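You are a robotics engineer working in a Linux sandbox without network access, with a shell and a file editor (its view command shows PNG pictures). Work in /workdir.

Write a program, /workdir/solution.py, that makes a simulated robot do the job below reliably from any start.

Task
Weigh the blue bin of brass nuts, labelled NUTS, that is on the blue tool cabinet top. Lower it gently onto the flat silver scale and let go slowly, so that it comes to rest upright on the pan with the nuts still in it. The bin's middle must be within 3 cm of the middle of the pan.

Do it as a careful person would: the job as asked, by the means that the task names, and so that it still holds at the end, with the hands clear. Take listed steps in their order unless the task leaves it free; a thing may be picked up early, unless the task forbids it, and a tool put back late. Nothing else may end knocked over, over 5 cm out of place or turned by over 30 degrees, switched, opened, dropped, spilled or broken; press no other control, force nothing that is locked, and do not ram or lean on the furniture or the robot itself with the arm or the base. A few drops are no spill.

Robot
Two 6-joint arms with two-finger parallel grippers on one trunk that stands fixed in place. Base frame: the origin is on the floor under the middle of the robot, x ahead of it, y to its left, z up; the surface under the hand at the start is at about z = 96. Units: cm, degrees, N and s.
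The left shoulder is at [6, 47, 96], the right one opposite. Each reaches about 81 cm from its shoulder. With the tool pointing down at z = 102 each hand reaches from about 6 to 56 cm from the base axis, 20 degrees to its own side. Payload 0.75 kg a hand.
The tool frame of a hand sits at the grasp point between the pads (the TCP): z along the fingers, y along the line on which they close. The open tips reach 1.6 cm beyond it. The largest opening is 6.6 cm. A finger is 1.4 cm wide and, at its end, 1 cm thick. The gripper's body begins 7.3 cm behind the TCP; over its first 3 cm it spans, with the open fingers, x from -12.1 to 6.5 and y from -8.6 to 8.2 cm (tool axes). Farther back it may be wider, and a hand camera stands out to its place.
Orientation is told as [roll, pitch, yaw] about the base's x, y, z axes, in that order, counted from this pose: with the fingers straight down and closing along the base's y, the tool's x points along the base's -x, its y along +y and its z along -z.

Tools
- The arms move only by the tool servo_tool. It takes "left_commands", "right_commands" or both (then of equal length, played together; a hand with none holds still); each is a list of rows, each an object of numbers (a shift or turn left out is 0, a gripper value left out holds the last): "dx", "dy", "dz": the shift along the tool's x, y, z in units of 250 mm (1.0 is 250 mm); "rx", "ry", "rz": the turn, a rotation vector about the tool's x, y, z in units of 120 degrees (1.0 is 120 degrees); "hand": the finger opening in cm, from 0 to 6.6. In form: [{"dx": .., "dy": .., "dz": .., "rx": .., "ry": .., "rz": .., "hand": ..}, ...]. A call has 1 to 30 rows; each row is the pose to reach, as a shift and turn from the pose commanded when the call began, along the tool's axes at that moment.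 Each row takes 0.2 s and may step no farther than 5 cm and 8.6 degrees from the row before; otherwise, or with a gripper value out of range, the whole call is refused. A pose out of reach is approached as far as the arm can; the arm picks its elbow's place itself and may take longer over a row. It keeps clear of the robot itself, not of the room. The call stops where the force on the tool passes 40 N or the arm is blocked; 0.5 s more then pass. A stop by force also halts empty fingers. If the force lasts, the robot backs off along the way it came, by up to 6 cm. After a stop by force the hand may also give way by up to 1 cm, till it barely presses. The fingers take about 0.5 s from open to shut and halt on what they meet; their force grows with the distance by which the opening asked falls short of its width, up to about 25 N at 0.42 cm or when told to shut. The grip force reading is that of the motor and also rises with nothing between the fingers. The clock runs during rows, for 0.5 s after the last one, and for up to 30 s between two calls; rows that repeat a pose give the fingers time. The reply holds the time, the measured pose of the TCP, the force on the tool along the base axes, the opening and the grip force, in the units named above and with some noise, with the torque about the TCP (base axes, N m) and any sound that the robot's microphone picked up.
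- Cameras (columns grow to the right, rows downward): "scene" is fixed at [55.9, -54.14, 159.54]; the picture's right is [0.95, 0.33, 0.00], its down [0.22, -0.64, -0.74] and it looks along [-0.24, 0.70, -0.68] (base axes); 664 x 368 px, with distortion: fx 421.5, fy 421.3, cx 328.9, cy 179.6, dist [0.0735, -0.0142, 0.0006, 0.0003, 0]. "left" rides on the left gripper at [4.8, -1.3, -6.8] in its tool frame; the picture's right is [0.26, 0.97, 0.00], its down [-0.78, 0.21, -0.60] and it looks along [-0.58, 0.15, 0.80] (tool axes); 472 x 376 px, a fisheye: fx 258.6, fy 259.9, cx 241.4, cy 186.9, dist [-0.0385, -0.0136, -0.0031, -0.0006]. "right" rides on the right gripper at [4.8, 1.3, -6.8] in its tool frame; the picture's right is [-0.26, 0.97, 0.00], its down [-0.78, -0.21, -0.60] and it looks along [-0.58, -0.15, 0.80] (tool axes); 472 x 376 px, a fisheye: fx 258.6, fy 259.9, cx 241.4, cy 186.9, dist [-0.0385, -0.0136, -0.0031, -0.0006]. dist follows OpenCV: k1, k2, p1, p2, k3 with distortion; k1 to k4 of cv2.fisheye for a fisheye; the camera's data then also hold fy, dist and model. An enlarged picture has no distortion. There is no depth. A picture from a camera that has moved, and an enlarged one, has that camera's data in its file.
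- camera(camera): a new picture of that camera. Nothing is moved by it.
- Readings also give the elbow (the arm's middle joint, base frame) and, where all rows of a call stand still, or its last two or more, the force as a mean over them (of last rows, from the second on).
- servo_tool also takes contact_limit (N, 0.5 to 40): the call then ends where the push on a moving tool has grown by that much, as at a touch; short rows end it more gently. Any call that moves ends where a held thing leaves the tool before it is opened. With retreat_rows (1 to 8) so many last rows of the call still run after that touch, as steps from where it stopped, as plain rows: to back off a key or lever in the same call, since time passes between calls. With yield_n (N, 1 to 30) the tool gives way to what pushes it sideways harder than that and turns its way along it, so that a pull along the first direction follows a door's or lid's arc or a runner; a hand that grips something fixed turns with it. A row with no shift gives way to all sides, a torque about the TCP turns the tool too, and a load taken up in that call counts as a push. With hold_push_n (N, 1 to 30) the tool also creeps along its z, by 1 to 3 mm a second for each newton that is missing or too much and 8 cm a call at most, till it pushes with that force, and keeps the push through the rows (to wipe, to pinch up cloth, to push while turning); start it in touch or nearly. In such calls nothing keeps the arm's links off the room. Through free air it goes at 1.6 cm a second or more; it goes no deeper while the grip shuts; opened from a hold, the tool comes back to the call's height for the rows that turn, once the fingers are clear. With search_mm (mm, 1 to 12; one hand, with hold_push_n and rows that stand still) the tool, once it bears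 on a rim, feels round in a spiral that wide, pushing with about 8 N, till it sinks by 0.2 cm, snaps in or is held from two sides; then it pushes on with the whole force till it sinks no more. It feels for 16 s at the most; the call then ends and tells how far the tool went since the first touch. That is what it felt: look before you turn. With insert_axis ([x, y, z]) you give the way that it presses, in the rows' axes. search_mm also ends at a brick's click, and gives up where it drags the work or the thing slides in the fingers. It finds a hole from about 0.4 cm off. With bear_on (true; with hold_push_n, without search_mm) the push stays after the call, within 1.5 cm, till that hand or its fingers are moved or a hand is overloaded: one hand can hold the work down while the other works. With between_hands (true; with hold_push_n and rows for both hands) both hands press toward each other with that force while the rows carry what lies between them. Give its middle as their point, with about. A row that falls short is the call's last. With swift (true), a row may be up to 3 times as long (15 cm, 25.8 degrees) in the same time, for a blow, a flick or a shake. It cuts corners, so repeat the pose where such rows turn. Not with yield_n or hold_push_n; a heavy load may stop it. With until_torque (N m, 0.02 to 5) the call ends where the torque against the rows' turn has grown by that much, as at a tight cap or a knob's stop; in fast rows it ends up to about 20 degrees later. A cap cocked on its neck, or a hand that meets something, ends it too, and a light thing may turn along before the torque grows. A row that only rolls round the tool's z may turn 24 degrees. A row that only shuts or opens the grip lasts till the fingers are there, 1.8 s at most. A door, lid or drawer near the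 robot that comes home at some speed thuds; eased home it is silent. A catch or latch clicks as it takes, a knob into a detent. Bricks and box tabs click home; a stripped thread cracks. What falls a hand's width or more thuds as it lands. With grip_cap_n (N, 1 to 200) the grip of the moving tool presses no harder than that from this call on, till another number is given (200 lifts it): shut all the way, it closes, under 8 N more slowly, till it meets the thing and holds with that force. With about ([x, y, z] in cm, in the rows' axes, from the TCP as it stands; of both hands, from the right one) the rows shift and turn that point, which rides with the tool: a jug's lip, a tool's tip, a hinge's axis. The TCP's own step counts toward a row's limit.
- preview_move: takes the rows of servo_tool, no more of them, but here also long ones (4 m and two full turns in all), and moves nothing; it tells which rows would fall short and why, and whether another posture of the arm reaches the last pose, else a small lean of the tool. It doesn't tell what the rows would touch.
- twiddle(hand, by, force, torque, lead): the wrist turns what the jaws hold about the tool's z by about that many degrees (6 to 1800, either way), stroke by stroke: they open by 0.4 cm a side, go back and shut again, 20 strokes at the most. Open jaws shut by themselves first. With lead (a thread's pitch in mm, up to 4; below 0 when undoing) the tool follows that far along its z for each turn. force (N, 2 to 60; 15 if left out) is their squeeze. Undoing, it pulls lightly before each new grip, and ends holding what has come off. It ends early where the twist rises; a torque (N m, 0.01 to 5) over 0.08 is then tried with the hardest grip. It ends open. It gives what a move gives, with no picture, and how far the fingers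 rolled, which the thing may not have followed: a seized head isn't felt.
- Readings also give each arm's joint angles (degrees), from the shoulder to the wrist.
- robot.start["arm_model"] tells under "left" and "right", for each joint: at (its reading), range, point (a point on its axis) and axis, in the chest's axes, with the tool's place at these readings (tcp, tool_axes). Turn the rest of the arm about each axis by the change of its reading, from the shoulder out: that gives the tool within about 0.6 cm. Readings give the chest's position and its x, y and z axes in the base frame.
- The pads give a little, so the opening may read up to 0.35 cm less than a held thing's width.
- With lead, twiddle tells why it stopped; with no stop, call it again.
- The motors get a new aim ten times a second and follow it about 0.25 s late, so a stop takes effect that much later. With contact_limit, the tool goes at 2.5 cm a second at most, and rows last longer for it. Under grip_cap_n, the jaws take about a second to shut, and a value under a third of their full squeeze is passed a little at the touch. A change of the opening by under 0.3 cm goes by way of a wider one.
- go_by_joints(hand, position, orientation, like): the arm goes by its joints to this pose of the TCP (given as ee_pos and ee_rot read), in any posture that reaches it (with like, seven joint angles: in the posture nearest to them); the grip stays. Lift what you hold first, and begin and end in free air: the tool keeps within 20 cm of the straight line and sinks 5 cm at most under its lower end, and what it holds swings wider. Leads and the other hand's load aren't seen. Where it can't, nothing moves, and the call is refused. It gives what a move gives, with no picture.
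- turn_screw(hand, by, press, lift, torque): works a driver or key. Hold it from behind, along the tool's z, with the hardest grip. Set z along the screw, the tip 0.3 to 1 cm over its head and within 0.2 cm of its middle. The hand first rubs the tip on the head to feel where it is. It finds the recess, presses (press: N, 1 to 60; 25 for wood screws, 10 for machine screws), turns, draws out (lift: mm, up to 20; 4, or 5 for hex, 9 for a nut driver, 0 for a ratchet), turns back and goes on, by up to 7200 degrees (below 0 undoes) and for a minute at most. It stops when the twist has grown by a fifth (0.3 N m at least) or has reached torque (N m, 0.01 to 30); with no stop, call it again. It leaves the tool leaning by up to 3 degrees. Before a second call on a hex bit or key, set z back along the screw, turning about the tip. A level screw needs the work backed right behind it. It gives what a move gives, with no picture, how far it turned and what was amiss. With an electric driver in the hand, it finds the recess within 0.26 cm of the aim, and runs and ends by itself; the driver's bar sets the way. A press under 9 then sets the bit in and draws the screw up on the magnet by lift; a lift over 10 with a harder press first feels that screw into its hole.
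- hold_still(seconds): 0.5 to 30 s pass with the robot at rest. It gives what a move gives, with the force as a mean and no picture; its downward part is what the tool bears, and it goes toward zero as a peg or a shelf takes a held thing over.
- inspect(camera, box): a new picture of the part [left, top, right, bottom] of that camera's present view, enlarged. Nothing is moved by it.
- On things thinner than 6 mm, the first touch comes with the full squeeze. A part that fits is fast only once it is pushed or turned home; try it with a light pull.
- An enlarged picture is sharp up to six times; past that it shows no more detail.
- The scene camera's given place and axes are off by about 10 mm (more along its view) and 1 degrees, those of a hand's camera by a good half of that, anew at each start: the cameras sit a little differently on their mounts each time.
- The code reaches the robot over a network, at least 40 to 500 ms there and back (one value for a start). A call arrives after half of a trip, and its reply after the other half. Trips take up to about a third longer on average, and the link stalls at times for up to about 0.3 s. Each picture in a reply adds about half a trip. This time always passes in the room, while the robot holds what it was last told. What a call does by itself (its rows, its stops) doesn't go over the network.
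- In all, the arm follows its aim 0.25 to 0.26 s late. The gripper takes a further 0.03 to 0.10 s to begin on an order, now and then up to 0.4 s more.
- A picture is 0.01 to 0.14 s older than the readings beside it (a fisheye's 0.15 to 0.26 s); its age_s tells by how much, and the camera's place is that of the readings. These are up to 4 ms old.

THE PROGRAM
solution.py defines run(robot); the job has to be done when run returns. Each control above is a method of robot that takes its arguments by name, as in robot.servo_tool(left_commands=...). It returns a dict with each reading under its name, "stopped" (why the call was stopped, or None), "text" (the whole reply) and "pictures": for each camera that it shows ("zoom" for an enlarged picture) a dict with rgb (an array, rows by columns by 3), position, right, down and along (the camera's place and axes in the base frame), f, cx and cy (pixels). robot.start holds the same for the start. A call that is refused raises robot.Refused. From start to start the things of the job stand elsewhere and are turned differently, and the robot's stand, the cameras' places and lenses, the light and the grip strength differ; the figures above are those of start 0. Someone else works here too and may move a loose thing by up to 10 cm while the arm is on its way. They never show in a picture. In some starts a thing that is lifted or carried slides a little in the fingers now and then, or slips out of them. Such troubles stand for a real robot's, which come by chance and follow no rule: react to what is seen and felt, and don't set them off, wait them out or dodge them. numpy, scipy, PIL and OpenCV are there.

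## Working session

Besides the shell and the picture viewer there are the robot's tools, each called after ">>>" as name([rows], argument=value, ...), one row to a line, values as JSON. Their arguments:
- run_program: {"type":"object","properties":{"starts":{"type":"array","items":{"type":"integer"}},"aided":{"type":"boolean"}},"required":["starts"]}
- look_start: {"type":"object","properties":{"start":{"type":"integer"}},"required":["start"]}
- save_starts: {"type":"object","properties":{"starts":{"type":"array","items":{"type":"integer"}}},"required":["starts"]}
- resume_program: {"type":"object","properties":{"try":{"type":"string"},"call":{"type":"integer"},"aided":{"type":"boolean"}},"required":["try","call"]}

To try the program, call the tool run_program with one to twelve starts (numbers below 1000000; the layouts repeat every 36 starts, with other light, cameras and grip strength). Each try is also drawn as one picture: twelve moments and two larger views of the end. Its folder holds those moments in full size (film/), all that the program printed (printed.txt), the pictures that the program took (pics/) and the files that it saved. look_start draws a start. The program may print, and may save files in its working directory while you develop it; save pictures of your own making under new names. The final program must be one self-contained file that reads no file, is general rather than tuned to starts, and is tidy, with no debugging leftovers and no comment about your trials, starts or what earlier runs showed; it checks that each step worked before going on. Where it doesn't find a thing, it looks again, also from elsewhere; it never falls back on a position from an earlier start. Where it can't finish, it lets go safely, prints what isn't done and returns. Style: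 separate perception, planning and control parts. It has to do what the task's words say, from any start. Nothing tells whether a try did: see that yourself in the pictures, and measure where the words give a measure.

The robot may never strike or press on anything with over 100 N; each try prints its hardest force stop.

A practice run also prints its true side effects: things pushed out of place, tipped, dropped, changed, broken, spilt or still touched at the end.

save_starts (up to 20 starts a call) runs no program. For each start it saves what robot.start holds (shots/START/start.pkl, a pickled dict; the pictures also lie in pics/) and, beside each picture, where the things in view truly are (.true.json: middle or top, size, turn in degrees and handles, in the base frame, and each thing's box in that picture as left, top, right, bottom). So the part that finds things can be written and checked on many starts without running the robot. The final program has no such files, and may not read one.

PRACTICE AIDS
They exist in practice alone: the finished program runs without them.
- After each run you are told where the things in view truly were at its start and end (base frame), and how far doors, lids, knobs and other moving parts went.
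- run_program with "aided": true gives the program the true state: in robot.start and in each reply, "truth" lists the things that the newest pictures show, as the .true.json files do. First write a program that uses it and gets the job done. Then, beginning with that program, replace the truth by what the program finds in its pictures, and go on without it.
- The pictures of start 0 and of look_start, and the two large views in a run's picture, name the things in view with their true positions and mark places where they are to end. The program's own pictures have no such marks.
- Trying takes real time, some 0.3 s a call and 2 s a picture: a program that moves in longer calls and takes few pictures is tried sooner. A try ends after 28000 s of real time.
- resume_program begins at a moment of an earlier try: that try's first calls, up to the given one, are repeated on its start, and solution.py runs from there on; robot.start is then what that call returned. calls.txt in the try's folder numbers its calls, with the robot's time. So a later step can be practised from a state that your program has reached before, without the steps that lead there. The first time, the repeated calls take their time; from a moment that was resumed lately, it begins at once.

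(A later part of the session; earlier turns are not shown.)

>>> run_program(starts=[26,35,9,7,17,30], aided=true)

```text
start 26: the program ran to its end; ended at 108 s after 63 calls; force stops 0; side effects: none; picture: runs/012_start26/film.png
truly, at the start (base frame, cm): blue parts bin middle [55.7, -46.6, 100.4], turned -90.0 degrees; kitchen scale pan top [46.8, -63.9, 97.8], turned -90.0 degrees; brass thumb nut middle [48.1, -48.9, 97.2], turned -80.0 degrees; brass thumb nut middle [51.7, -45.7, 97.2], turned -85.0 degrees; brass thumb nut middle [55.7, -43.9, 97.2], turned -96.0 degrees; kitchen scale middle [45.0, -63.9, 96.9], turned -90.0 degrees; kitchen scale tare button middle [36.4, -69.4, 97.9], slid to -0.0 (shut 0.0, open 0.2); paint brush middle [44.0, -14.0, 90.8], turned -10.0 degrees; desk lamp middle [57.1, 45.0, 112.8], turned -90.0 degrees; top blue tool cabinet drawer middle [43.1, -57.0, 84.1], slid to 0.0 (shut 0.0, open 37.5); marker pen middle [65.0, -30.9, 96.9], turned -78.0 degrees
truly, at the end (base frame, cm): blue parts bin middle [47.2, -62.2, 102.2], turned -105.0 degrees; kitchen scale pan top [46.8, -63.9, 97.8], turned -90.0 degrees; measuring jug middle [43.0, 4.0, 97.2], turned -70.0 degrees; lid middle [67.0, -10.0, 116.0], turned -90.0 degrees; paint brush middle [44.0, -14.0, 90.8], turned -10.0 degrees; lid middle [69.0, 7.5, 100.6], turned -90.0 degrees; distilled water jug middle [67.0, -10.0, 103.4], turned -90.0 degrees; brass thumb nut middle [39.3, -62.4, 99.0], turned -95.0 degrees; brass thumb nut middle [43.7, -60.3, 99.0], turned -100.0 degrees; brass thumb nut middle [48.0, -59.6, 99.0], turned -111.0 degrees; kitchen scale tare button middle [36.4, -69.4, 97.9], slid to -0.0 (shut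 0.0, open 0.2); parts wash tub middle [69.0, 7.5, 95.4], turned -90.0 degrees; kitchen scale middle [45.0, -63.9, 96.9], turned -90.0 degrees; blue polishing cloth middle [55.3, 25.3, 90.1]
truly, parts that move: kitchen scale tare button slides from 0 (shut) to 2 (open) mm: -0 at the start, -0 to -0 on the way, -0 at the end; top blue tool cabinet drawer slides from 0 (shut) to 375 (open) mm: 0 at the start, 0 to 0 on the way, 0 at the end
The bin stands on the pan with its nuts, and the hands are clear.

start 35: the program ran to its end; ended at 98 s after 55 calls; force stops 0; side effects: none; picture: runs/012_start35/film.png
truly, at the start (base frame, cm): blue parts bin middle [47.0, 22.9, 100.4], turned -90.0 degrees; kitchen scale pan top [46.8, 5.6, 97.8], turned -90.0 degrees; brass thumb nut middle [43.0, 23.8, 97.2], turned -85.0 degrees; brass thumb nut middle [47.1, 25.6, 97.2], turned -96.0 degrees; kitchen scale tare button middle [36.4, 0.1, 97.9], slid to -0.0 (shut 0.0, open 0.2); kitchen scale middle [45.0, 5.6, 96.9], turned -90.0 degrees; top blue tool cabinet drawer middle [43.1, 13.0, 84.1], slid to 0.0 (shut 0.0, open 37.5); rubber stamp middle [55.0, -7.4, 99.9], turned -80.0 degrees; marker pen middle [65.0, 38.6, 96.9], turned -78.0 degrees; scrap tin middle [67.0, 8.6, 99.0], turned -90.0 degrees; paint brush middle [44.0, 56.0, 90.8], turned -10.0 degrees
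truly, at the end (base frame, cm): blue parts bin middle [47.2, 6.9, 102.2], turned -105.0 degrees; rubber stamp middle [55.0, -7.4, 99.9], turned -80.0 degrees; brass thumb nut middle [43.5, 8.8, 99.0], turned -100.0 degrees; kitchen scale tare button middle [36.4, 0.1, 97.9], slid to -0.0 (shut 0.0, open 0.2)
truly, parts that move: kitchen scale tare button slides from 0 (shut) to 2 (open) mm: -0 at the start, -0 to -0 on the way, -0 at the end; top blue tool cabinet drawer slides from 0 (shut) to 375 (open) mm: 0 at the start, 0 to 0 on the way, 0 at the end; second blue tool cabinet drawer slides from 0 (shut) to 375 (open) mm: 0 at the start, 0 to 0 on the way, 0 at the end
The bin stands on the pan with its nuts, and the hands are clear.

start 9: the program ran to its end; ended at 113 s after 79 calls; force stops 0; side effects: none; picture: runs/012_start9/film.png
truly, at the start (base frame, cm): blue parts bin middle [43.6, 4.9, 100.4], turned -90.0 degrees; kitchen scale pan top [41.8, -31.1, 97.8], turned -90.0 degrees; measuring jug middle [38.0, 44.0, 97.2], turned -70.0 degrees; kitchen scale tare button middle [31.4, -36.6, 97.9], slid to -0.0 (shut 0.0, open 0.2); kitchen scale middle [40.0, -31.1, 96.9], turned -90.0 degrees; brass thumb nut middle [36.0, 2.6, 97.2], turned -80.0 degrees; top blue tool cabinet drawer middle [38.1, -17.0, 84.1], slid to 0.0 (shut 0.0, open 37.5); paint brush middle [39.0, 26.0, 90.8], turned -10.0 degrees; rubber stamp middle [50.0, -44.1, 99.9], turned -80.0 degrees; lid middle [62.0, 30.0, 116.0], turned -90.0 degrees; lid middle [64.0, 47.5, 100.6], turned -90.0 degrees; blue polishing cloth middle [50.3, 65.3, 90.1]; distilled water jug middle [62.0, 30.0, 103.4], turned -90.0 degrees; scrap tin middle [62.0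, -28.1, 99.0], turned -90.0 degrees; parts wash tub middle [64.0, 47.5, 95.4], turned -90.0 degrees; ink pad middle [62.0, -43.1, 96.8], turned -90.0 degrees
truly, at the end (base frame, cm): blue parts bin middle [42.3, -29.3, 102.2], turned -105.0 degrees; kitchen scale pan top [41.8, -31.1, 97.8], turned -90.0 degrees; lid middle [62.0, 30.0, 116.0], turned -90.0 degrees; kitchen scale tare button middle [31.4, -36.6, 97.9], slid to -0.0 (shut 0.0, open 0.2); measuring jug middle [38.0, 44.0, 97.2], turned -70.0 degrees; brass thumb nut middle [34.4, -29.6, 99.0], turned -95.0 degrees; distilled water jug middle [62.0, 30.0, 103.4], turned -90.0 degrees; lid middle [64.0, 47.5, 100.6], turned -90.0 degrees; brass thumb nut middle [38.7, -27.5, 99.0], turned -100.0 degrees; kitchen scale middle [40.0, -31.1, 96.9], turned -90.0 degrees; brass thumb nut middle [43.1, -26.8, 99.0], turned -111.0 degrees; parts wash tub middle [64.0, 47.5, 95.4], turned -90.0 degrees; paint brush middle [39.0, 26.0, 90.8], turned -10.0 degrees; rubber stamp middle [50.0, -44.1, 99.9], turned -80.0 degrees; desk lamp plug middle [72.0, 67.0, 106.0], turned -90.0 degrees; blue polishing cloth middle [50.3, 65.3, 90.1]
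truly, parts that move: kitchen scale tare button slides from 0 (shut) to 2 (open) mm: -0 at the start, -0 to -0 on the way, -0 at the end; top blue tool cabinet drawer slides from 0 (shut) to 375 (open) mm: 0 at the start, 0 to 0 on the way, 0 at the end; second blue tool cabinet drawer slides from 0 (shut) to 375 (open) mm: 0 at the start, 0 to 0 on the way, 0 at the end
The bin stands on the pan with its nuts, and the hands are clear.

start 7: the program ran to its end; ended at 112 s after 78 calls; force stops 0; side effects: none; picture: runs/012_start7/film.png
truly, at the start (base frame, cm): blue parts bin middle [44.6, 13.2, 100.4], turned -90.0 degrees; kitchen scale pan top [41.8, -21.4, 97.8], turned -90.0 degrees; kitchen scale tare button middle [31.4, -26.9, 97.9], slid to -0.0 (shut 0.0, open 0.2); measuring jug middle [38.0, 49.0, 97.2], turned -70.0 degrees; kitchen scale middle [40.0, -21.4, 96.9], turned -90.0 degrees; brass thumb nut middle [37.0, 10.9, 97.2], turned -80.0 degrees; top blue tool cabinet drawer middle [38.1, -12.0, 84.1], slid to 0.0 (shut 0.0, open 37.5); blue polishing cloth middle [50.3, 70.3, 90.1]; brass thumb nut middle [40.6, 14.1, 97.2], turned -85.0 degrees; rubber stamp middle [50.0, -34.4, 99.9], turned -80.0 degrees; brass thumb nut middle [44.7, 15.9, 97.2], turned -96.0 degrees; lid middle [64.0, 52.5, 100.6], turned -90.0 degrees; scrap tin middle [62.0, -18.4, 99.0], turned -90.0 degrees; paint brush middle [39.0, 31.0, 90.8], turned -10.0 degrees; desk lamp middle [52.1, 90.0, 112.8], turned -90.0 degrees; parts wash tub middle [64.0, 52.5, 95.4], turned -90.0 degrees
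truly, at the end (base frame, cm): blue parts bin middle [42.4, -19.7, 102.2], turned -104.0 degrees; kitchen scale pan top [41.8, -21.4, 97.8], turned -90.0 degrees; lid middle [62.0, 35.0, 116.0], turned -90.0 degrees; kitchen scale tare button middle [31.4, -26.9, 97.9], slid to -0.0 (shut 0.0, open 0.2); measuring jug middle [38.0, 49.0, 97.2], turned -70.0 degrees; distilled water jug middle [62.0, 35.0, 103.4], turned -90.0 degrees; lid middle [64.0, 52.5, 100.6], turned -90.0 degrees; brass thumb nut middle [38.9, -17.9, 99.0], turned -99.0 degrees; kitchen scale middle [40.0, -21.4, 96.9], turned -90.0 degrees; rubber stamp middle [50.0, -34.4, 99.9], turned -80.0 degrees; paint brush middle [39.0, 31.0, 90.8], turned -10.0 degrees; brass thumb nut middle [43.3, -17.2, 99.0], turned -111.0 degrees; parts wash tub middle [64.0, 52.5, 95.4], turned -90.0 degrees; marker pen middle [60.0, 11.6, 96.9], turned -78.0 degrees; ink pad middle [62.0, -33.4, 96.8], turned -90.0 degrees
truly, parts that move: kitchen scale tare button slides from 0 (shut) to 2 (open) mm: -0 at the start, -0 to -0 on the way, -0 at the end; top blue tool cabinet drawer slides from 0 (shut) to 375 (open) mm: 0 at the start, 0 to 0 on the way, 0 at the end; desk lamp switch slides from 0 (shut) to 2 (open) mm: -0 at the start, -0 to -0 on the way, -0 at the end; second blue tool cabinet drawer slides from 0 (shut) to 375 (open) mm: 0 at the start, 0 to 0 on the way, 0 at the end
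The bin stands on the pan with its nuts, and the hands are clear.

start 17: the program ran to its end; ended at 97 s after 64 calls; force stops 0; side effects: none; picture: runs/012_start17/film.png
truly, at the start (base frame, cm): blue parts bin middle [42.0, 27.3, 100.4], turned -90.0 degrees; kitchen scale pan top [41.8, -6.4, 97.8], turned -90.0 degrees; brass thumb nut middle [34.4, 25.0, 97.2], turned -80.0 degrees; brass thumb nut middle [38.0, 28.2, 97.2], turned -85.0 degrees; brass thumb nut middle [42.1, 30.0, 97.2], turned -96.0 degrees; kitchen scale middle [40.0, -6.4, 96.9], turned -90.0 degrees; top blue tool cabinet drawer middle [38.1, 8.0, 84.1], slid to 0.0 (shut 0.0, open 37.5); kitchen scale tare button middle [31.4, -11.9, 97.9], slid to -0.0 (shut 0.0, open 0.2); marker pen middle [60.0, 26.6, 96.9], turned -78.0 degrees; rubber stamp middle [50.0, -19.4, 99.9], turned -80.0 degrees; paint brush middle [39.0, 51.0, 90.8], turned -10.0 degrees; scrap tin middle [62.0, -3.4, 99.0], turned -90.0 degrees
truly, at the end (base frame, cm): blue parts bin middle [42.3, -5.2, 102.2], turned -106.0 degrees; kitchen scale pan top [41.8, -6.4, 97.8], turned -90.0 degrees; kitchen scale tare button middle [31.4, -11.9, 97.9], slid to -0.0 (shut 0.0, open 0.2); brass thumb nut middle [34.4, -5.3, 99.0], turned -96.0 degrees
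truly, parts that move: top blue tool cabinet drawer slides from 0 (shut) to 375 (open) mm: 0 at the start, 0 to 0 on the way, 0 at the end; kitchen scale tare button slides from 0 (shut) to 2 (open) mm: -0 at the start, -0 to -0 on the way, -0 at the end; second blue tool cabinet drawer slides from 0 (shut) to 375 (open) mm: 0 at the start, 0 to 0 on the way, 0 at the end
The bin stands on the pan with its nuts, and the hands are clear.

start 30: the program ran to its end; ended at 94 s after 63 calls; force stops 0; side effects: none; picture: runs/012_start30/film.png
truly, at the start (base frame, cm): blue parts bin middle [48.0, 21.0, 100.4], turned -90.0 degrees; kitchen scale pan top [46.8, -3.6, 97.8], turned -90.0 degrees; kitchen scale tare button middle [36.4, -9.1, 97.9], slid to -0.0 (shut 0.0, open 0.2); brass thumb nut middle [40.4, 18.7, 97.2], turned -80.0 degrees; brass thumb nut middle [44.0, 21.9, 97.2], turned -85.0 degrees; kitchen scale middle [45.0, -3.6, 96.9], turned -90.0 degrees; brass thumb nut middle [48.1, 23.7, 97.2], turned -96.0 degrees; rubber stamp middle [55.0, -16.6, 99.9], turned -80.0 degrees; top blue tool cabinet drawer middle [43.1, 3.0, 84.1], slid to 0.0 (shut 0.0, open 37.5); paint brush middle [44.0, 46.0, 90.8], turned -10.0 degrees; marker pen middle [65.0, 29.4, 96.9], turned -78.0 degrees; ink pad middle [67.0, -15.6, 96.8], turned -90.0 degrees; scrap tin middle [67.0, -0.6, 99.0], turned -90.0 degrees
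truly, at the end (base frame, cm): blue parts bin middle [47.2, -2.1, 102.2], turned -105.0 degrees; rubber stamp middle [55.0, -16.6, 99.9], turned -80.0 degrees; kitchen scale tare button middle [36.4, -9.1, 97.9], slid to -0.0 (shut 0.0, open 0.2); brass thumb nut middle [39.3, -2.4, 99.0], turned -95.0 degrees; brass thumb nut middle [43.6, -0.3, 99.0], turned -100.0 degrees; kitchen scale middle [45.0, -3.6, 96.9], turned -90.0 degrees; ink pad middle [67.0, -15.6, 96.8], turned -90.0 degrees
truly, parts that move: kitchen scale tare button slides from 0 (shut) to 2 (open) mm: -0 at the start, -0 to -0 on the way, -0 at the end; top blue tool cabinet drawer slides from 0 (shut) to 375 (open) mm: 0 at the start, 0 to 0 on the way, 0 at the end; second blue tool cabinet drawer slides from 0 (shut) to 375 (open) mm: 0 at the start, 0 to 0 on the way, 0 at the end
The bin stands on the pan with its nuts, and the hands are clear.
```

```bash
cd /workdir; ls; ls runs; wc -l src/*; cat src/10_head.py src/20_perception.py
```

```text
dev
old
pics
runs
shots
solution.py
src
start0
003_start22
004_start22
005_start27
006_start27
007_start0
007_start1
007_start13
007_start2
007_start26
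007_start4
007_start7
007_start9
008_start3
009_start13
009_start24
009_start32
009_start5
009_start8
009_start9
010_start0
010_start13
010_start9
011_start0
011_start14
011_start26
011_start28
011_start35
011_start9
012_start17
012_start26
012_start30
012_start35
012_start7
012_start9
  118 src/10_head.py
  388 src/20_perception.py
  187 src/30_planning.py
  299 src/40_control.py
  992 total
"""Weigh the blue bin of nuts: carry it by an end wall and set it down on the scale.

Lengths are in cm and angles in degrees. A pose is a 4 x 4 matrix in the base frame.
The bin's frame lies in the middle of its underside, x along its length. The scale's
frame lies in the middle of the pan's surface, x pointing away from the display.
"""
import copy
import functools
import itertools
from dataclasses import dataclass

import cv2
import numpy as np
from scipy import ndimage
from scipy.spatial.distance import cdist
from scipy.spatial.transform import Rotation

TABLE_Z = 96.0
BIN_LENGTH, BIN_WIDTH, BIN_HEIGHT = 23.5, 15.0, 8.8
BIN_LIP, BIN_TAPER, BIN_WALL = 0.38, 0.47, 0.3
SCALE_LENGTH, SCALE_WIDTH, PAN_Z = 21.85, 16.8, TABLE_Z + 1.8
PLATE_MIDDLE = np.array([-1.8, 0.0, 0.0])
BUTTON, BUTTON_RADIUS = np.array([-10.4, -5.5, 0.2]), 0.85
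PAN_TOLERANCE = 3.0
SIDES = {"left": 1, "right": -1}
OTHER = {"left": "right", "right": "left"}


class Setback(Exception):
    """A step did not work; the job is taken up again from a new look."""


# ---------------------------------------------------------------- geometry

def make_pose(position=(0, 0, 0), rotation=np.eye(3)):
    pose = np.eye(4)
    pose[:3, :3], pose[:3, 3] = rotation, position
    return pose


def shift(x=0.0, y=0.0, z=0.0):
    return make_pose((x, y, z))


def spin(axes, angles):
    return make_pose(rotation=Rotation.from_euler(axes, angles, degrees=True).as_matrix())


def level_pose(x, y, z, yaw):
    return shift(x, y, z) @ spin("z", yaw)


def inverse(pose):
    return np.linalg.inv(pose)


def transform(pose, points):
    return np.asarray(points) @ pose[:3, :3].T + pose[:3, 3]


def yaw_of(pose):
    return np.degrees(np.arctan2(pose[1, 0], pose[0, 0]))


def tilt_of(pose):
    return angle_between(pose[:3, 2], [0, 0, 1])


def difference(goal, pose):
    """The shift and the rotation vector (degrees) that take pose to goal, in base axes."""
    turn = Rotation.from_matrix(goal[:3, :3] @ pose[:3, :3].T).as_rotvec(degrees=True)
    return np.concatenate([goal[:3, 3] - pose[:3, 3], turn])


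def advance(pose, step):
    """The pose after a step of the kind that difference gives."""
    turn = Rotation.from_rotvec(step[3:], degrees=True).as_matrix()
    return make_pose(pose[:3, 3] + step[:3], turn @ pose[:3, :3])


def size_of(step):
    return np.linalg.norm(step[:3]), np.linalg.norm(step[3:])


def near(goal, pose, tolerance):
    """Whether two poses agree within tolerance (cm, degrees)."""
    return bool(np.all(np.less(size_of(difference(goal, pose)), tolerance)))


def unit(vectors):
    return vectors / np.linalg.norm(vectors, axis=-1, keepdims=True)


def angle_between(first, second):
    return np.degrees(np.arccos(np.clip(np.sum(unit(first) * unit(second), axis=-1), -1, 1)))


def grid(*axes):
    """Every combination of the axes' values, one to a row."""
    return np.stack(np.meshgrid(*axes, indexing="ij"), axis=-1).reshape(-1, len(axes))


def rounded_rectangle(length, width, radius):
    """Points about 1 cm apart round a rectangle with round corners, and their normals."""
    points, normals = [], []
    half = np.array([length / 2 - radius, width / 2 - radius, 0.0])
    corners = [half * signs for signs in ((1, 1, 0), (-1, 1, 0), (-1, -1, 0), (1, -1, 0))]
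    for k, corner in enumerate(corners):
        for angle in np.radians(90 * k + np.array([15, 45, 75, 90])):
            normals.append(np.array([np.cos(angle), np.sin(angle), 0.0]))
            points.append(corner + radius * normals[-1])
        start, side = points[-1], corners[(k + 1) % 4] - corner
        for part in np.linspace(0, 1, int(np.linalg.norm(side)) + 1)[1:]:
            points.append(start + part * side)
            normals.append(normals[-1])
    return np.array(points), np.array(normals)




# -------------------------------------------------------------- perception

# How far a pose may be from the one expected: three shifts and three turns.
RESTING = (5, 5, 0.02, 0.05, 0.05, 10)
LOOSE = (3, 3, 2, 6, 6, 10)
SCENE_CAMERA_ERROR = (0.7, 0.7, 0.7, 0.7, 0.7, 0.7)
HAND_CAMERA_ERROR = (0.6, 0.6, 0.6, 2.5, 2.5, 2.5)
# What the left hand's camera has clear between and above its open fingers: directions in
# radians to the right of and below its axis. The right hand's has the mirror image.
CLEAR_FIELD = ((-0.74, -0.72), (0.74, -0.72), (0.92, -0.45), (0.92, 0.25), (0.36, -0.15),
               (0.24, -0.08), (0.33, 0.72), (-0.6, 0.72), (-0.25, -0.3), (-0.92, -0.18),
               (-0.92, -0.45))
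# Balls that cover a hand with shut fingers: how far along the tool's z, and the radius.
HAND_BALLS = ((0.5, 1.8), (-1.5, 2.4), (-4.0, 3.4), (-7.0, 4.5))
WORK_AREA_MIDDLE, WORK_AREA_EXTENT = (48.0, 0.0), (21, 81)
NEARBY = (12, 12)


@functools.cache
def field_margins():
    corners = np.rint(100 * np.array(CLEAR_FIELD) + 100).astype(np.int32)
    field = cv2.fillPoly(np.zeros((201, 201), np.uint8), [corners], 1)
    return cv2.distanceTransform(field, cv2.DIST_L2, 3) / 100


def clear_margin(side, points):
    """How far (radians) points in a hand camera's frame lie inside its clear field."""
    radius = np.hypot(points[..., 0], points[..., 1]) + 1e-9
    gain = np.arctan2(radius, points[..., 2]) / radius
    column, row = (np.clip(100.5 + 100 * gain * offset, 0, 200).astype(int)
                   for offset in (SIDES[side] * points[..., 0], points[..., 1]))
    return field_margins()[row, column]


class Lens:
    """Maps points in a camera's frame to its pixels."""

    def __init__(self, picture):
        self.focal = np.array([picture["f"], picture.get("fy", picture["f"])])
        self.centre = np.array([picture["cx"], picture["cy"]])
        self.size = np.array(picture["rgb"].shape[1::-1])
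        self.fisheye = picture.get("model") == "fisheye"
        self.dist = np.asarray(picture.get("dist", np.zeros(5)))

    def pixels(self, points):
        k = self.dist
        depth = np.maximum(points[..., 2], 1e-3)
        x, y = (np.clip(points[..., i] / depth, -2.5, 2.5) for i in (0, 1))
        r2 = x * x + y * y
        if self.fisheye:
            angle = np.arctan(np.sqrt(r2))
            gain = angle * np.polyval([*k[::-1], 1], angle ** 2) / (np.sqrt(r2) + 1e-9)
            x, y = x * gain, y * gain
        else:
            gain = np.polyval([k[4], k[1], k[0], 1], np.minimum(r2, 2))
            x, y = (x * gain + 2 * k[2] * x * y + k[3] * (r2 + 2 * x * x),
                    y * gain + 2 * k[3] * x * y + k[2] * (r2 + 2 * y * y))
        return np.stack([x, y], axis=-1) * self.focal + self.centre

    def box(self, points, margin):
        """The part of the picture round these points, or None if it is not worth enlarging."""
        pixels, margin = self.pixels(points), self.focal * np.radians(margin)
        corners = np.clip([pixels.min(axis=0) - margin, pixels.max(axis=0) + margin], 0, self.size)
        share = (corners[1] - corners[0]) / self.size
        return corners.astype(int).ravel().tolist() if 0.1 < share.min() <= share.max() < 0.8 else None


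def camera_pose(picture):
    axes = np.array([picture["right"], picture["down"], picture["along"]]).T
    return make_pose(picture["position"], Rotation.from_matrix(axes).as_matrix())


class View:
    """A picture as colour layers, with the camera's pose as given and as corrected."""

    def __init__(self, camera, picture):
        self.camera, self.lens = camera, Lens(picture)
        self.given = self.pose = camera_pose(picture)
        self.spread = HAND_CAMERA_ERROR if camera in SIDES else SCENE_CAMERA_ERROR
        rgb = cv2.GaussianBlur(picture["rgb"].astype(np.float32), (0, 0), 0.7)
        red, green, blue = np.moveaxis(rgb, -1, 0)
        self.layers = {
            "blue": (blue - np.maximum(red, green) - np.maximum(green - red, 0)) / (blue + 15),
            "tint": (blue - (red + green) / 2) / 150,
            "bright": np.log(rgb.mean(axis=-1) + 20),
            "brass": (np.minimum(red, green) - blue) / (red + 15),
        }

    def blank_out(self, hand):
        """Marks as unknown what the fingers of a hand at this pose may hide."""
        hidden = np.zeros(self.lens.size[::-1], np.uint8)
        sphere = unit(grid((-1, 0.01, 1), (-1, 0, 1), (-1, 0, 1)))
        for along, radius in HAND_BALLS:
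            ball = transform(inverse(self.pose) @ hand, radius * sphere + [0, 0, along])
            cv2.fillConvexPoly(hidden, cv2.convexHull(self.lens.pixels(ball).astype(np.int32)), 1)
        self.layers = {name: np.where(hidden, np.nan, layer) for name, layer in self.layers.items()}

    def sample(self, layer, points):
        """The layer where base-frame points appear, NaN where the picture cannot show them."""
        points = transform(inverse(self.pose), points)
        pixels = self.lens.pixels(points)
        values = ndimage.map_coordinates(self.layers[layer], [pixels[..., 1], pixels[..., 0]],
                                         order=1, cval=np.nan)
        if self.camera in SIDES:
            values[clear_margin(self.camera, points) == 0] = np.nan
        return values


class Prism:
    """An upright convex shape that is told from its surroundings by one colour layer."""

    layer = edge_layer = least_step = least_support = None
    fringe = 0.0

    def __init__(self, top, bottom, normals):
        self.top, self.bottom, self.normals = top, bottom, normals
        self.middle = (top.mean(axis=0) + bottom.mean(axis=0)) / 2

    def outline(self, pose, eye):
        """Points of the silhouette seen from eye, and the outward direction at each."""
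        eye = transform(inverse(pose), eye)
        facing = ((eye - self.bottom) * self.normals).sum(axis=1) > 0
        points = [np.where(facing[:, None], self.bottom, self.top)]
        tangents = [np.cross([0, 0, 1], self.normals)]
        parts = np.linspace(0, 1, int(self.top[0, 2] - self.bottom[0, 2]) + 1)[1:-1, None]
        for i in np.flatnonzero(facing != np.roll(facing, 1)):
            foot, head = ((ring[i] + ring[i - 1]) / 2 for ring in (self.bottom, self.top))
            points.append(foot + parts * (head - foot))
            tangents.append(np.tile(head - foot, (len(parts), 1)))
        points = np.concatenate(points)
        outward = unit(np.cross(np.concatenate(tangents), points - eye))
        outward *= np.sign(((points - self.middle) * outward).sum(axis=1))[:, None]
        return transform(pose, points), outward @ pose[:3, :3].T

    def edges(self, view, pose, window):
        """How far outward of each silhouette point the picture has the edge (NaN: none)."""
        eye = view.pose[:3, 3]
        points, outward = self.outline(pose, eye)
        pixel = np.linalg.norm(points - eye, axis=1).mean() / view.lens.focal[0]
        stride = max(pixel / 2, window / 25)
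        count = int(np.ceil(window / stride)) + 4
        offsets = np.arange(-count, count + 1) * stride
        lines = points[:, None] + offsets[None, :, None] * outward[:, None]
        values = view.sample(self.edge_layer, lines)
        steps = np.nan_to_num(values[:, :-6] - values[:, 6:])
        steps *= self.plausible(view.sample("blue", lines))
        offsets = offsets[3:-3]
        best = np.argmax(steps * np.exp(-0.5 * (offsets / window) ** 2), axis=1)
        peak = steps[np.arange(len(points)), best]
        crest = np.abs(np.arange(len(offsets)) - best[:, None]) <= 4
        weights = np.maximum(steps - 0.6 * peak[:, None], 0) * crest + 1e-12
        found = (weights * offsets).sum(axis=1) / weights.sum(axis=1) - self.fringe * pixel
        return points, outward, np.where(peak > self.least_step, found, np.nan), pixel


class BinShape(Prism):
    layer, edge_layer, least_step, least_support = "blue", "tint", 0.08, 0.5

    def __init__(self):
        body, normals = rounded_rectangle(BIN_LENGTH, BIN_WIDTH, 1.0)
        rim = body + normals * [0, BIN_LIP, 0] + [0, 0, BIN_HEIGHT]
        super().__init__(rim, body - BIN_TAPER * normals + [0, 0, 0.25], normals)
        self.probes = grid(np.linspace(-10.8, 10.8, 4), np.linspace(-6.5, 6.5, 3), (0.8, 8.2))

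    def plausible(self, blue):
        return (blue[:, :-6] > 0.25) & (blue[:, 6:] < 0.45)

    def likeness(self, values):
        return np.nan_to_num(np.clip((values - 0.35) / 0.2, -0.5, 0.5)).mean(axis=-1)


class ScaleShape(Prism):
    layer, edge_layer, least_step, least_support = "bright", "bright", 0.1, 0.4

    def __init__(self):
        plate, normals = rounded_rectangle(SCALE_LENGTH, SCALE_WIDTH, 2.0)
        plate += PLATE_MIDDLE
        super().__init__(plate, plate - [0, 0, 0.4], normals)
        self.probes = np.concatenate([(plate + side * normals)[::4] for side in (-1.3, 1.3)])

    def plausible(self, blue):
        return (blue[:, :-6] < 0.3) & (blue[:, 6:] < 0.3)

    def likeness(self, values):
        inner, outer = np.split(values, 2, axis=-1)
        return np.nan_to_num(np.clip((inner - outer) / 0.3, -0.5, 1)).mean(axis=-1)


BIN, SCALE = BinShape(), ScaleShape()


class Thing:
    """A shape at an estimated pose."""

    def __init__(self, shape, pose):
        self.shape, self.pose = shape, pose

    def support(self, views):
        """The share of the silhouette that the pictures show where the pose puts it."""
        return np.mean([np.mean(np.abs(self.shape.edges(view, self.pose, 0.6)[2]) < 0.3)
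                        for view in views])

    def confirmed(self, views):
        return self.support(views) >= self.shape.least_support


def search(shape, views, middle, extent, cell=0.5):
    """The two level poses, turned well apart, near middle that look most like the shape."""
    heights, level = np.unique(shape.probes[:, 2], return_inverse=True)
    border = int(np.linalg.norm(shape.probes[:, :2], axis=1).max() / cell) + 1
    counts = [int(half / cell) for half in extent]
    axes = [np.arange(-count - border, count + border + 1) * cell for count in counts]
    lattice = (middle + grid(*axes, heights)).reshape(*map(len, axes), -1, 3)
    maps = [view.sample(shape.layer, lattice) for view in views]
    places = border + grid(*(np.arange(0, 2 * count + 1, 3) for count in counts))
    options = []
    for yaw in range(-90, 90, 6):
        offsets = np.rint(transform(spin("z", yaw), shape.probes)[:, :2] / cell).astype(int)
        i, j = np.moveaxis(places[:, None] + offsets, -1, 0)
        scores = sum(shape.likeness(values[i, j, level]) for values in maps)
        options.append((scores.max(), yaw, *lattice[(*places[scores.argmax()], 0)][:2]))
    best = max(options)
    rival = max(option for option in options if 40 < abs(option[1] - best[1]) < 140)
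    return [level_pose(x, y, middle[2], yaw) for _, yaw, x, y in (best, rival)]


def align(view, things):
    """Turns a camera's pose until the things lie roughly where its picture shows them."""
    eye, swing = view.pose[:3, 3], np.linspace(-3.6, 3.6, 19) * view.spread[-1]
    turns = grid(swing, swing, swing[1::2]) @ view.pose[:3, :3].T
    matrices = Rotation.from_rotvec(turns, degrees=True).as_matrix()
    scores = -0.006 * ((turns / view.spread[-1]) ** 2).sum(axis=1)
    for thing in things:
        rays = transform(thing.pose, thing.shape.probes) - eye
        scores += thing.shape.likeness(view.sample(thing.shape.layer, eye + rays @ matrices))
    view.pose = advance(view.pose, np.concatenate([np.zeros(3), turns[scores.argmax()]]))


def fit(things, views, priors, windows=(2.5, 1.8, 1.2, 0.8, 0.5, 0.4)):
    """Moves things and cameras until the silhouettes lie on the edges in the pictures.

    priors maps each thing or view that may move to its expected pose and the spread of that.
    """
    slots = {item: slice(6 * k, 6 * k + 6) for k, item in enumerate(priors)}
    for window in np.repeat(windows, 3):
        matrix, vector = np.zeros((6 * len(slots),) * 2), np.zeros(6 * len(slots))
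        for item, (expected, spread) in priors.items():
            weights = np.asarray(spread, dtype=float) ** -2
            matrix[slots[item], slots[item]] += np.diag(weights)
            vector[slots[item]] += weights * difference(expected, item.pose)
        for thing, view in itertools.product(things, views):
            points, outward, found, pixel = thing.shape.edges(view, thing.pose, window)
            rows = np.zeros((len(points), len(vector)))
            for item, sign in ((thing, 1), (view, -1)):
                if item in slots:
                    lever = np.radians(np.cross(points - item.pose[:3, 3], outward))
                    rows[:, slots[item]] = sign * np.hstack([outward, lever])
            trust = np.nan_to_num(1 / (1 + (3 * found / window) ** 2) ** 2)
            weights = trust / (0.15 ** 2 + pixel ** 2 + (window / 3) ** 2)
            matrix += rows.T @ (weights[:, None] * rows)
            vector += rows.T @ (weights * np.nan_to_num(found))
        step = np.linalg.solve(matrix, vector)
        for item, slot in slots.items():
            item.pose = advance(item.pose, step[slot])


def refit(shape, guess, views, spread):
    thing = Thing(shape, guess)
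    fit([thing], views, {thing: (guess, spread)})
    return thing


def settled(pose):
    """The bin's pose set flat on the cabinet top or on the pan; None unless it nearly is so."""
    for height in (TABLE_Z, PAN_Z):
        if abs(pose[2, 3] - height) < 0.8 and tilt_of(pose) < 3.5:
            return level_pose(*pose[:2, 3], height, yaw_of(pose))
    return None


def button_contrast(pose, views):
    """How much darker than the plate round it the tare button's place looks."""
    ring = np.array([[np.cos(a), np.sin(a), 0] for a in np.radians(range(0, 360, 30))])
    spots = transform(pose, BUTTON + np.array([0.55 * ring, 1.5 * ring]))
    levels = [np.median(view.sample("bright", spots), axis=1) for view in views]
    return np.nansum([plate - button for button, plate in levels])


def facing_button(pose, views):
    """The scale's outline fits two poses: turns this one round if the button says so."""
    turned = pose @ shift(*(2 * PLATE_MIDDLE)) @ spin("z", 180)
    return turned if button_contrast(turned, views) > button_contrast(pose, views) + 0.5 else pose


def shows_nuts(pose, views):
    """Whether brass is seen on the floor of the bin at this pose."""
    floor = transform(pose, grid(np.arange(-10, 10.1, 0.5), np.arange(-6, 6.1, 0.5), (1.2,)))
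    return any(np.sum(view.sample("brass", floor) > 0.15) >= 4 for view in views)


class Tracker:
    """Keeps the poses of the bin and the scale, and of the cameras that have stayed put."""

    def __init__(self):
        self.bin = self.scale = None
        self.calibrated = {}

    def places(self):
        return np.array([self.bin.pose[:3, 3], self.scale.pose[:3, 3]])

    def knows(self, view):
        known = self.calibrated.get(view.camera)
        return known is not None and near(view.given, known.given, (2.0, 2.5))

    def recall(self, views):
        """Gives the cameras that have stayed put their corrected poses; returns those views."""
        steady = [view for view in views if self.knows(view)]
        for view in steady:
            known = self.calibrated[view.camera]
            view.pose = known.pose @ inverse(known.given) @ view.given
        return steady

    def merit(self, things, views):
        """How well things explain the pictures; a scale is likelier to have stayed put."""
        return sum(thing.support(views) + 0.25 * (thing is self.scale) + 0.1 * abs(thing.pose[0, 0])
                   for thing in things)

    def explain(self, views, hypotheses):
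        """Fits each hypothesis (things and their spreads) with the cameras; returns the best."""
        results = []
        for spreads in hypotheses:
            things, copies = list(spreads), [copy.copy(view) for view in views]
            priors = {thing: (thing.pose, spread) for thing, spread in spreads.items() if spread}
            for view in itertools.filterfalse(self.knows, copies):
                align(view, things)
                priors[view] = (view.given, view.spread)
            fit(things, copies, priors)
            results.append((things, copies))
        return max(results, key=lambda result: self.merit(*result))

    def interpret(self, views):
        """The likeliest bin and scale in the whole work area, and the views corrected by them."""
        self.recall(views)
        guesses = [search(BIN, [view], [*WORK_AREA_MIDDLE, TABLE_Z], WORK_AREA_EXTENT)[0]
                   for view in views] + ([self.bin.pose] if self.bin else [])
        spread = LOOSE if self.bin else RESTING
        [found], views = self.explain(views, [{Thing(BIN, guess): spread} for guess in guesses])
        flat = settled(found.pose)
        pose, spread = (found.pose, LOOSE) if flat is None else (flat, RESTING)
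        guesses = search(SCALE, views, [*WORK_AREA_MIDDLE, PAN_Z], WORK_AREA_EXTENT)
        scales = [{Thing(SCALE, guess): RESTING} for guess in guesses]
        scales += [{self.scale: None}] if self.scale else []
        return self.explain(views, [{Thing(BIN, pose): spread} | scale for scale in scales])

    def keep(self, things, views):
        if things[1] is not self.scale:
            things[1].pose = facing_button(things[1].pose, views)
        self.bin, self.scale = things

    def survey(self, views):
        """Looks for both things anew; keeps them and the cameras' poses if they are confirmed."""
        things, views = self.interpret(views)
        if not all(thing is self.scale or thing.confirmed(views) for thing in things):
            return False
        self.keep(things, views)
        self.calibrated = {view.camera: view for view in views}
        return True

    def follow(self, views, expected, hand, resting):
        """Finds the bin near its expected pose, and the scale should it have been moved."""
        views = self.recall(views)
        for view in views:
            view.blank_out(hand)
        kept, found = (refit(BIN, guess, views, LOOSE)
                       for guess in (expected, search(BIN, views, expected[:3, 3], NEARBY)[0]))
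        if found.support(views) < kept.support(views) + 0.05:
            found = kept
        if found.support(views) < BIN.least_support / 2:
            return False
        if resting and (flat := settled(found.pose)) is not None:
            found = refit(BIN, flat, views, RESTING)
        guess = search(SCALE, views, self.scale.pose[:3, 3], NEARBY)[0]
        moved = refit(SCALE, guess, views, RESTING)
        scale = max(self.scale, moved, key=lambda thing: self.merit([thing], views))
        self.keep([found, scale], views)
        return True
```

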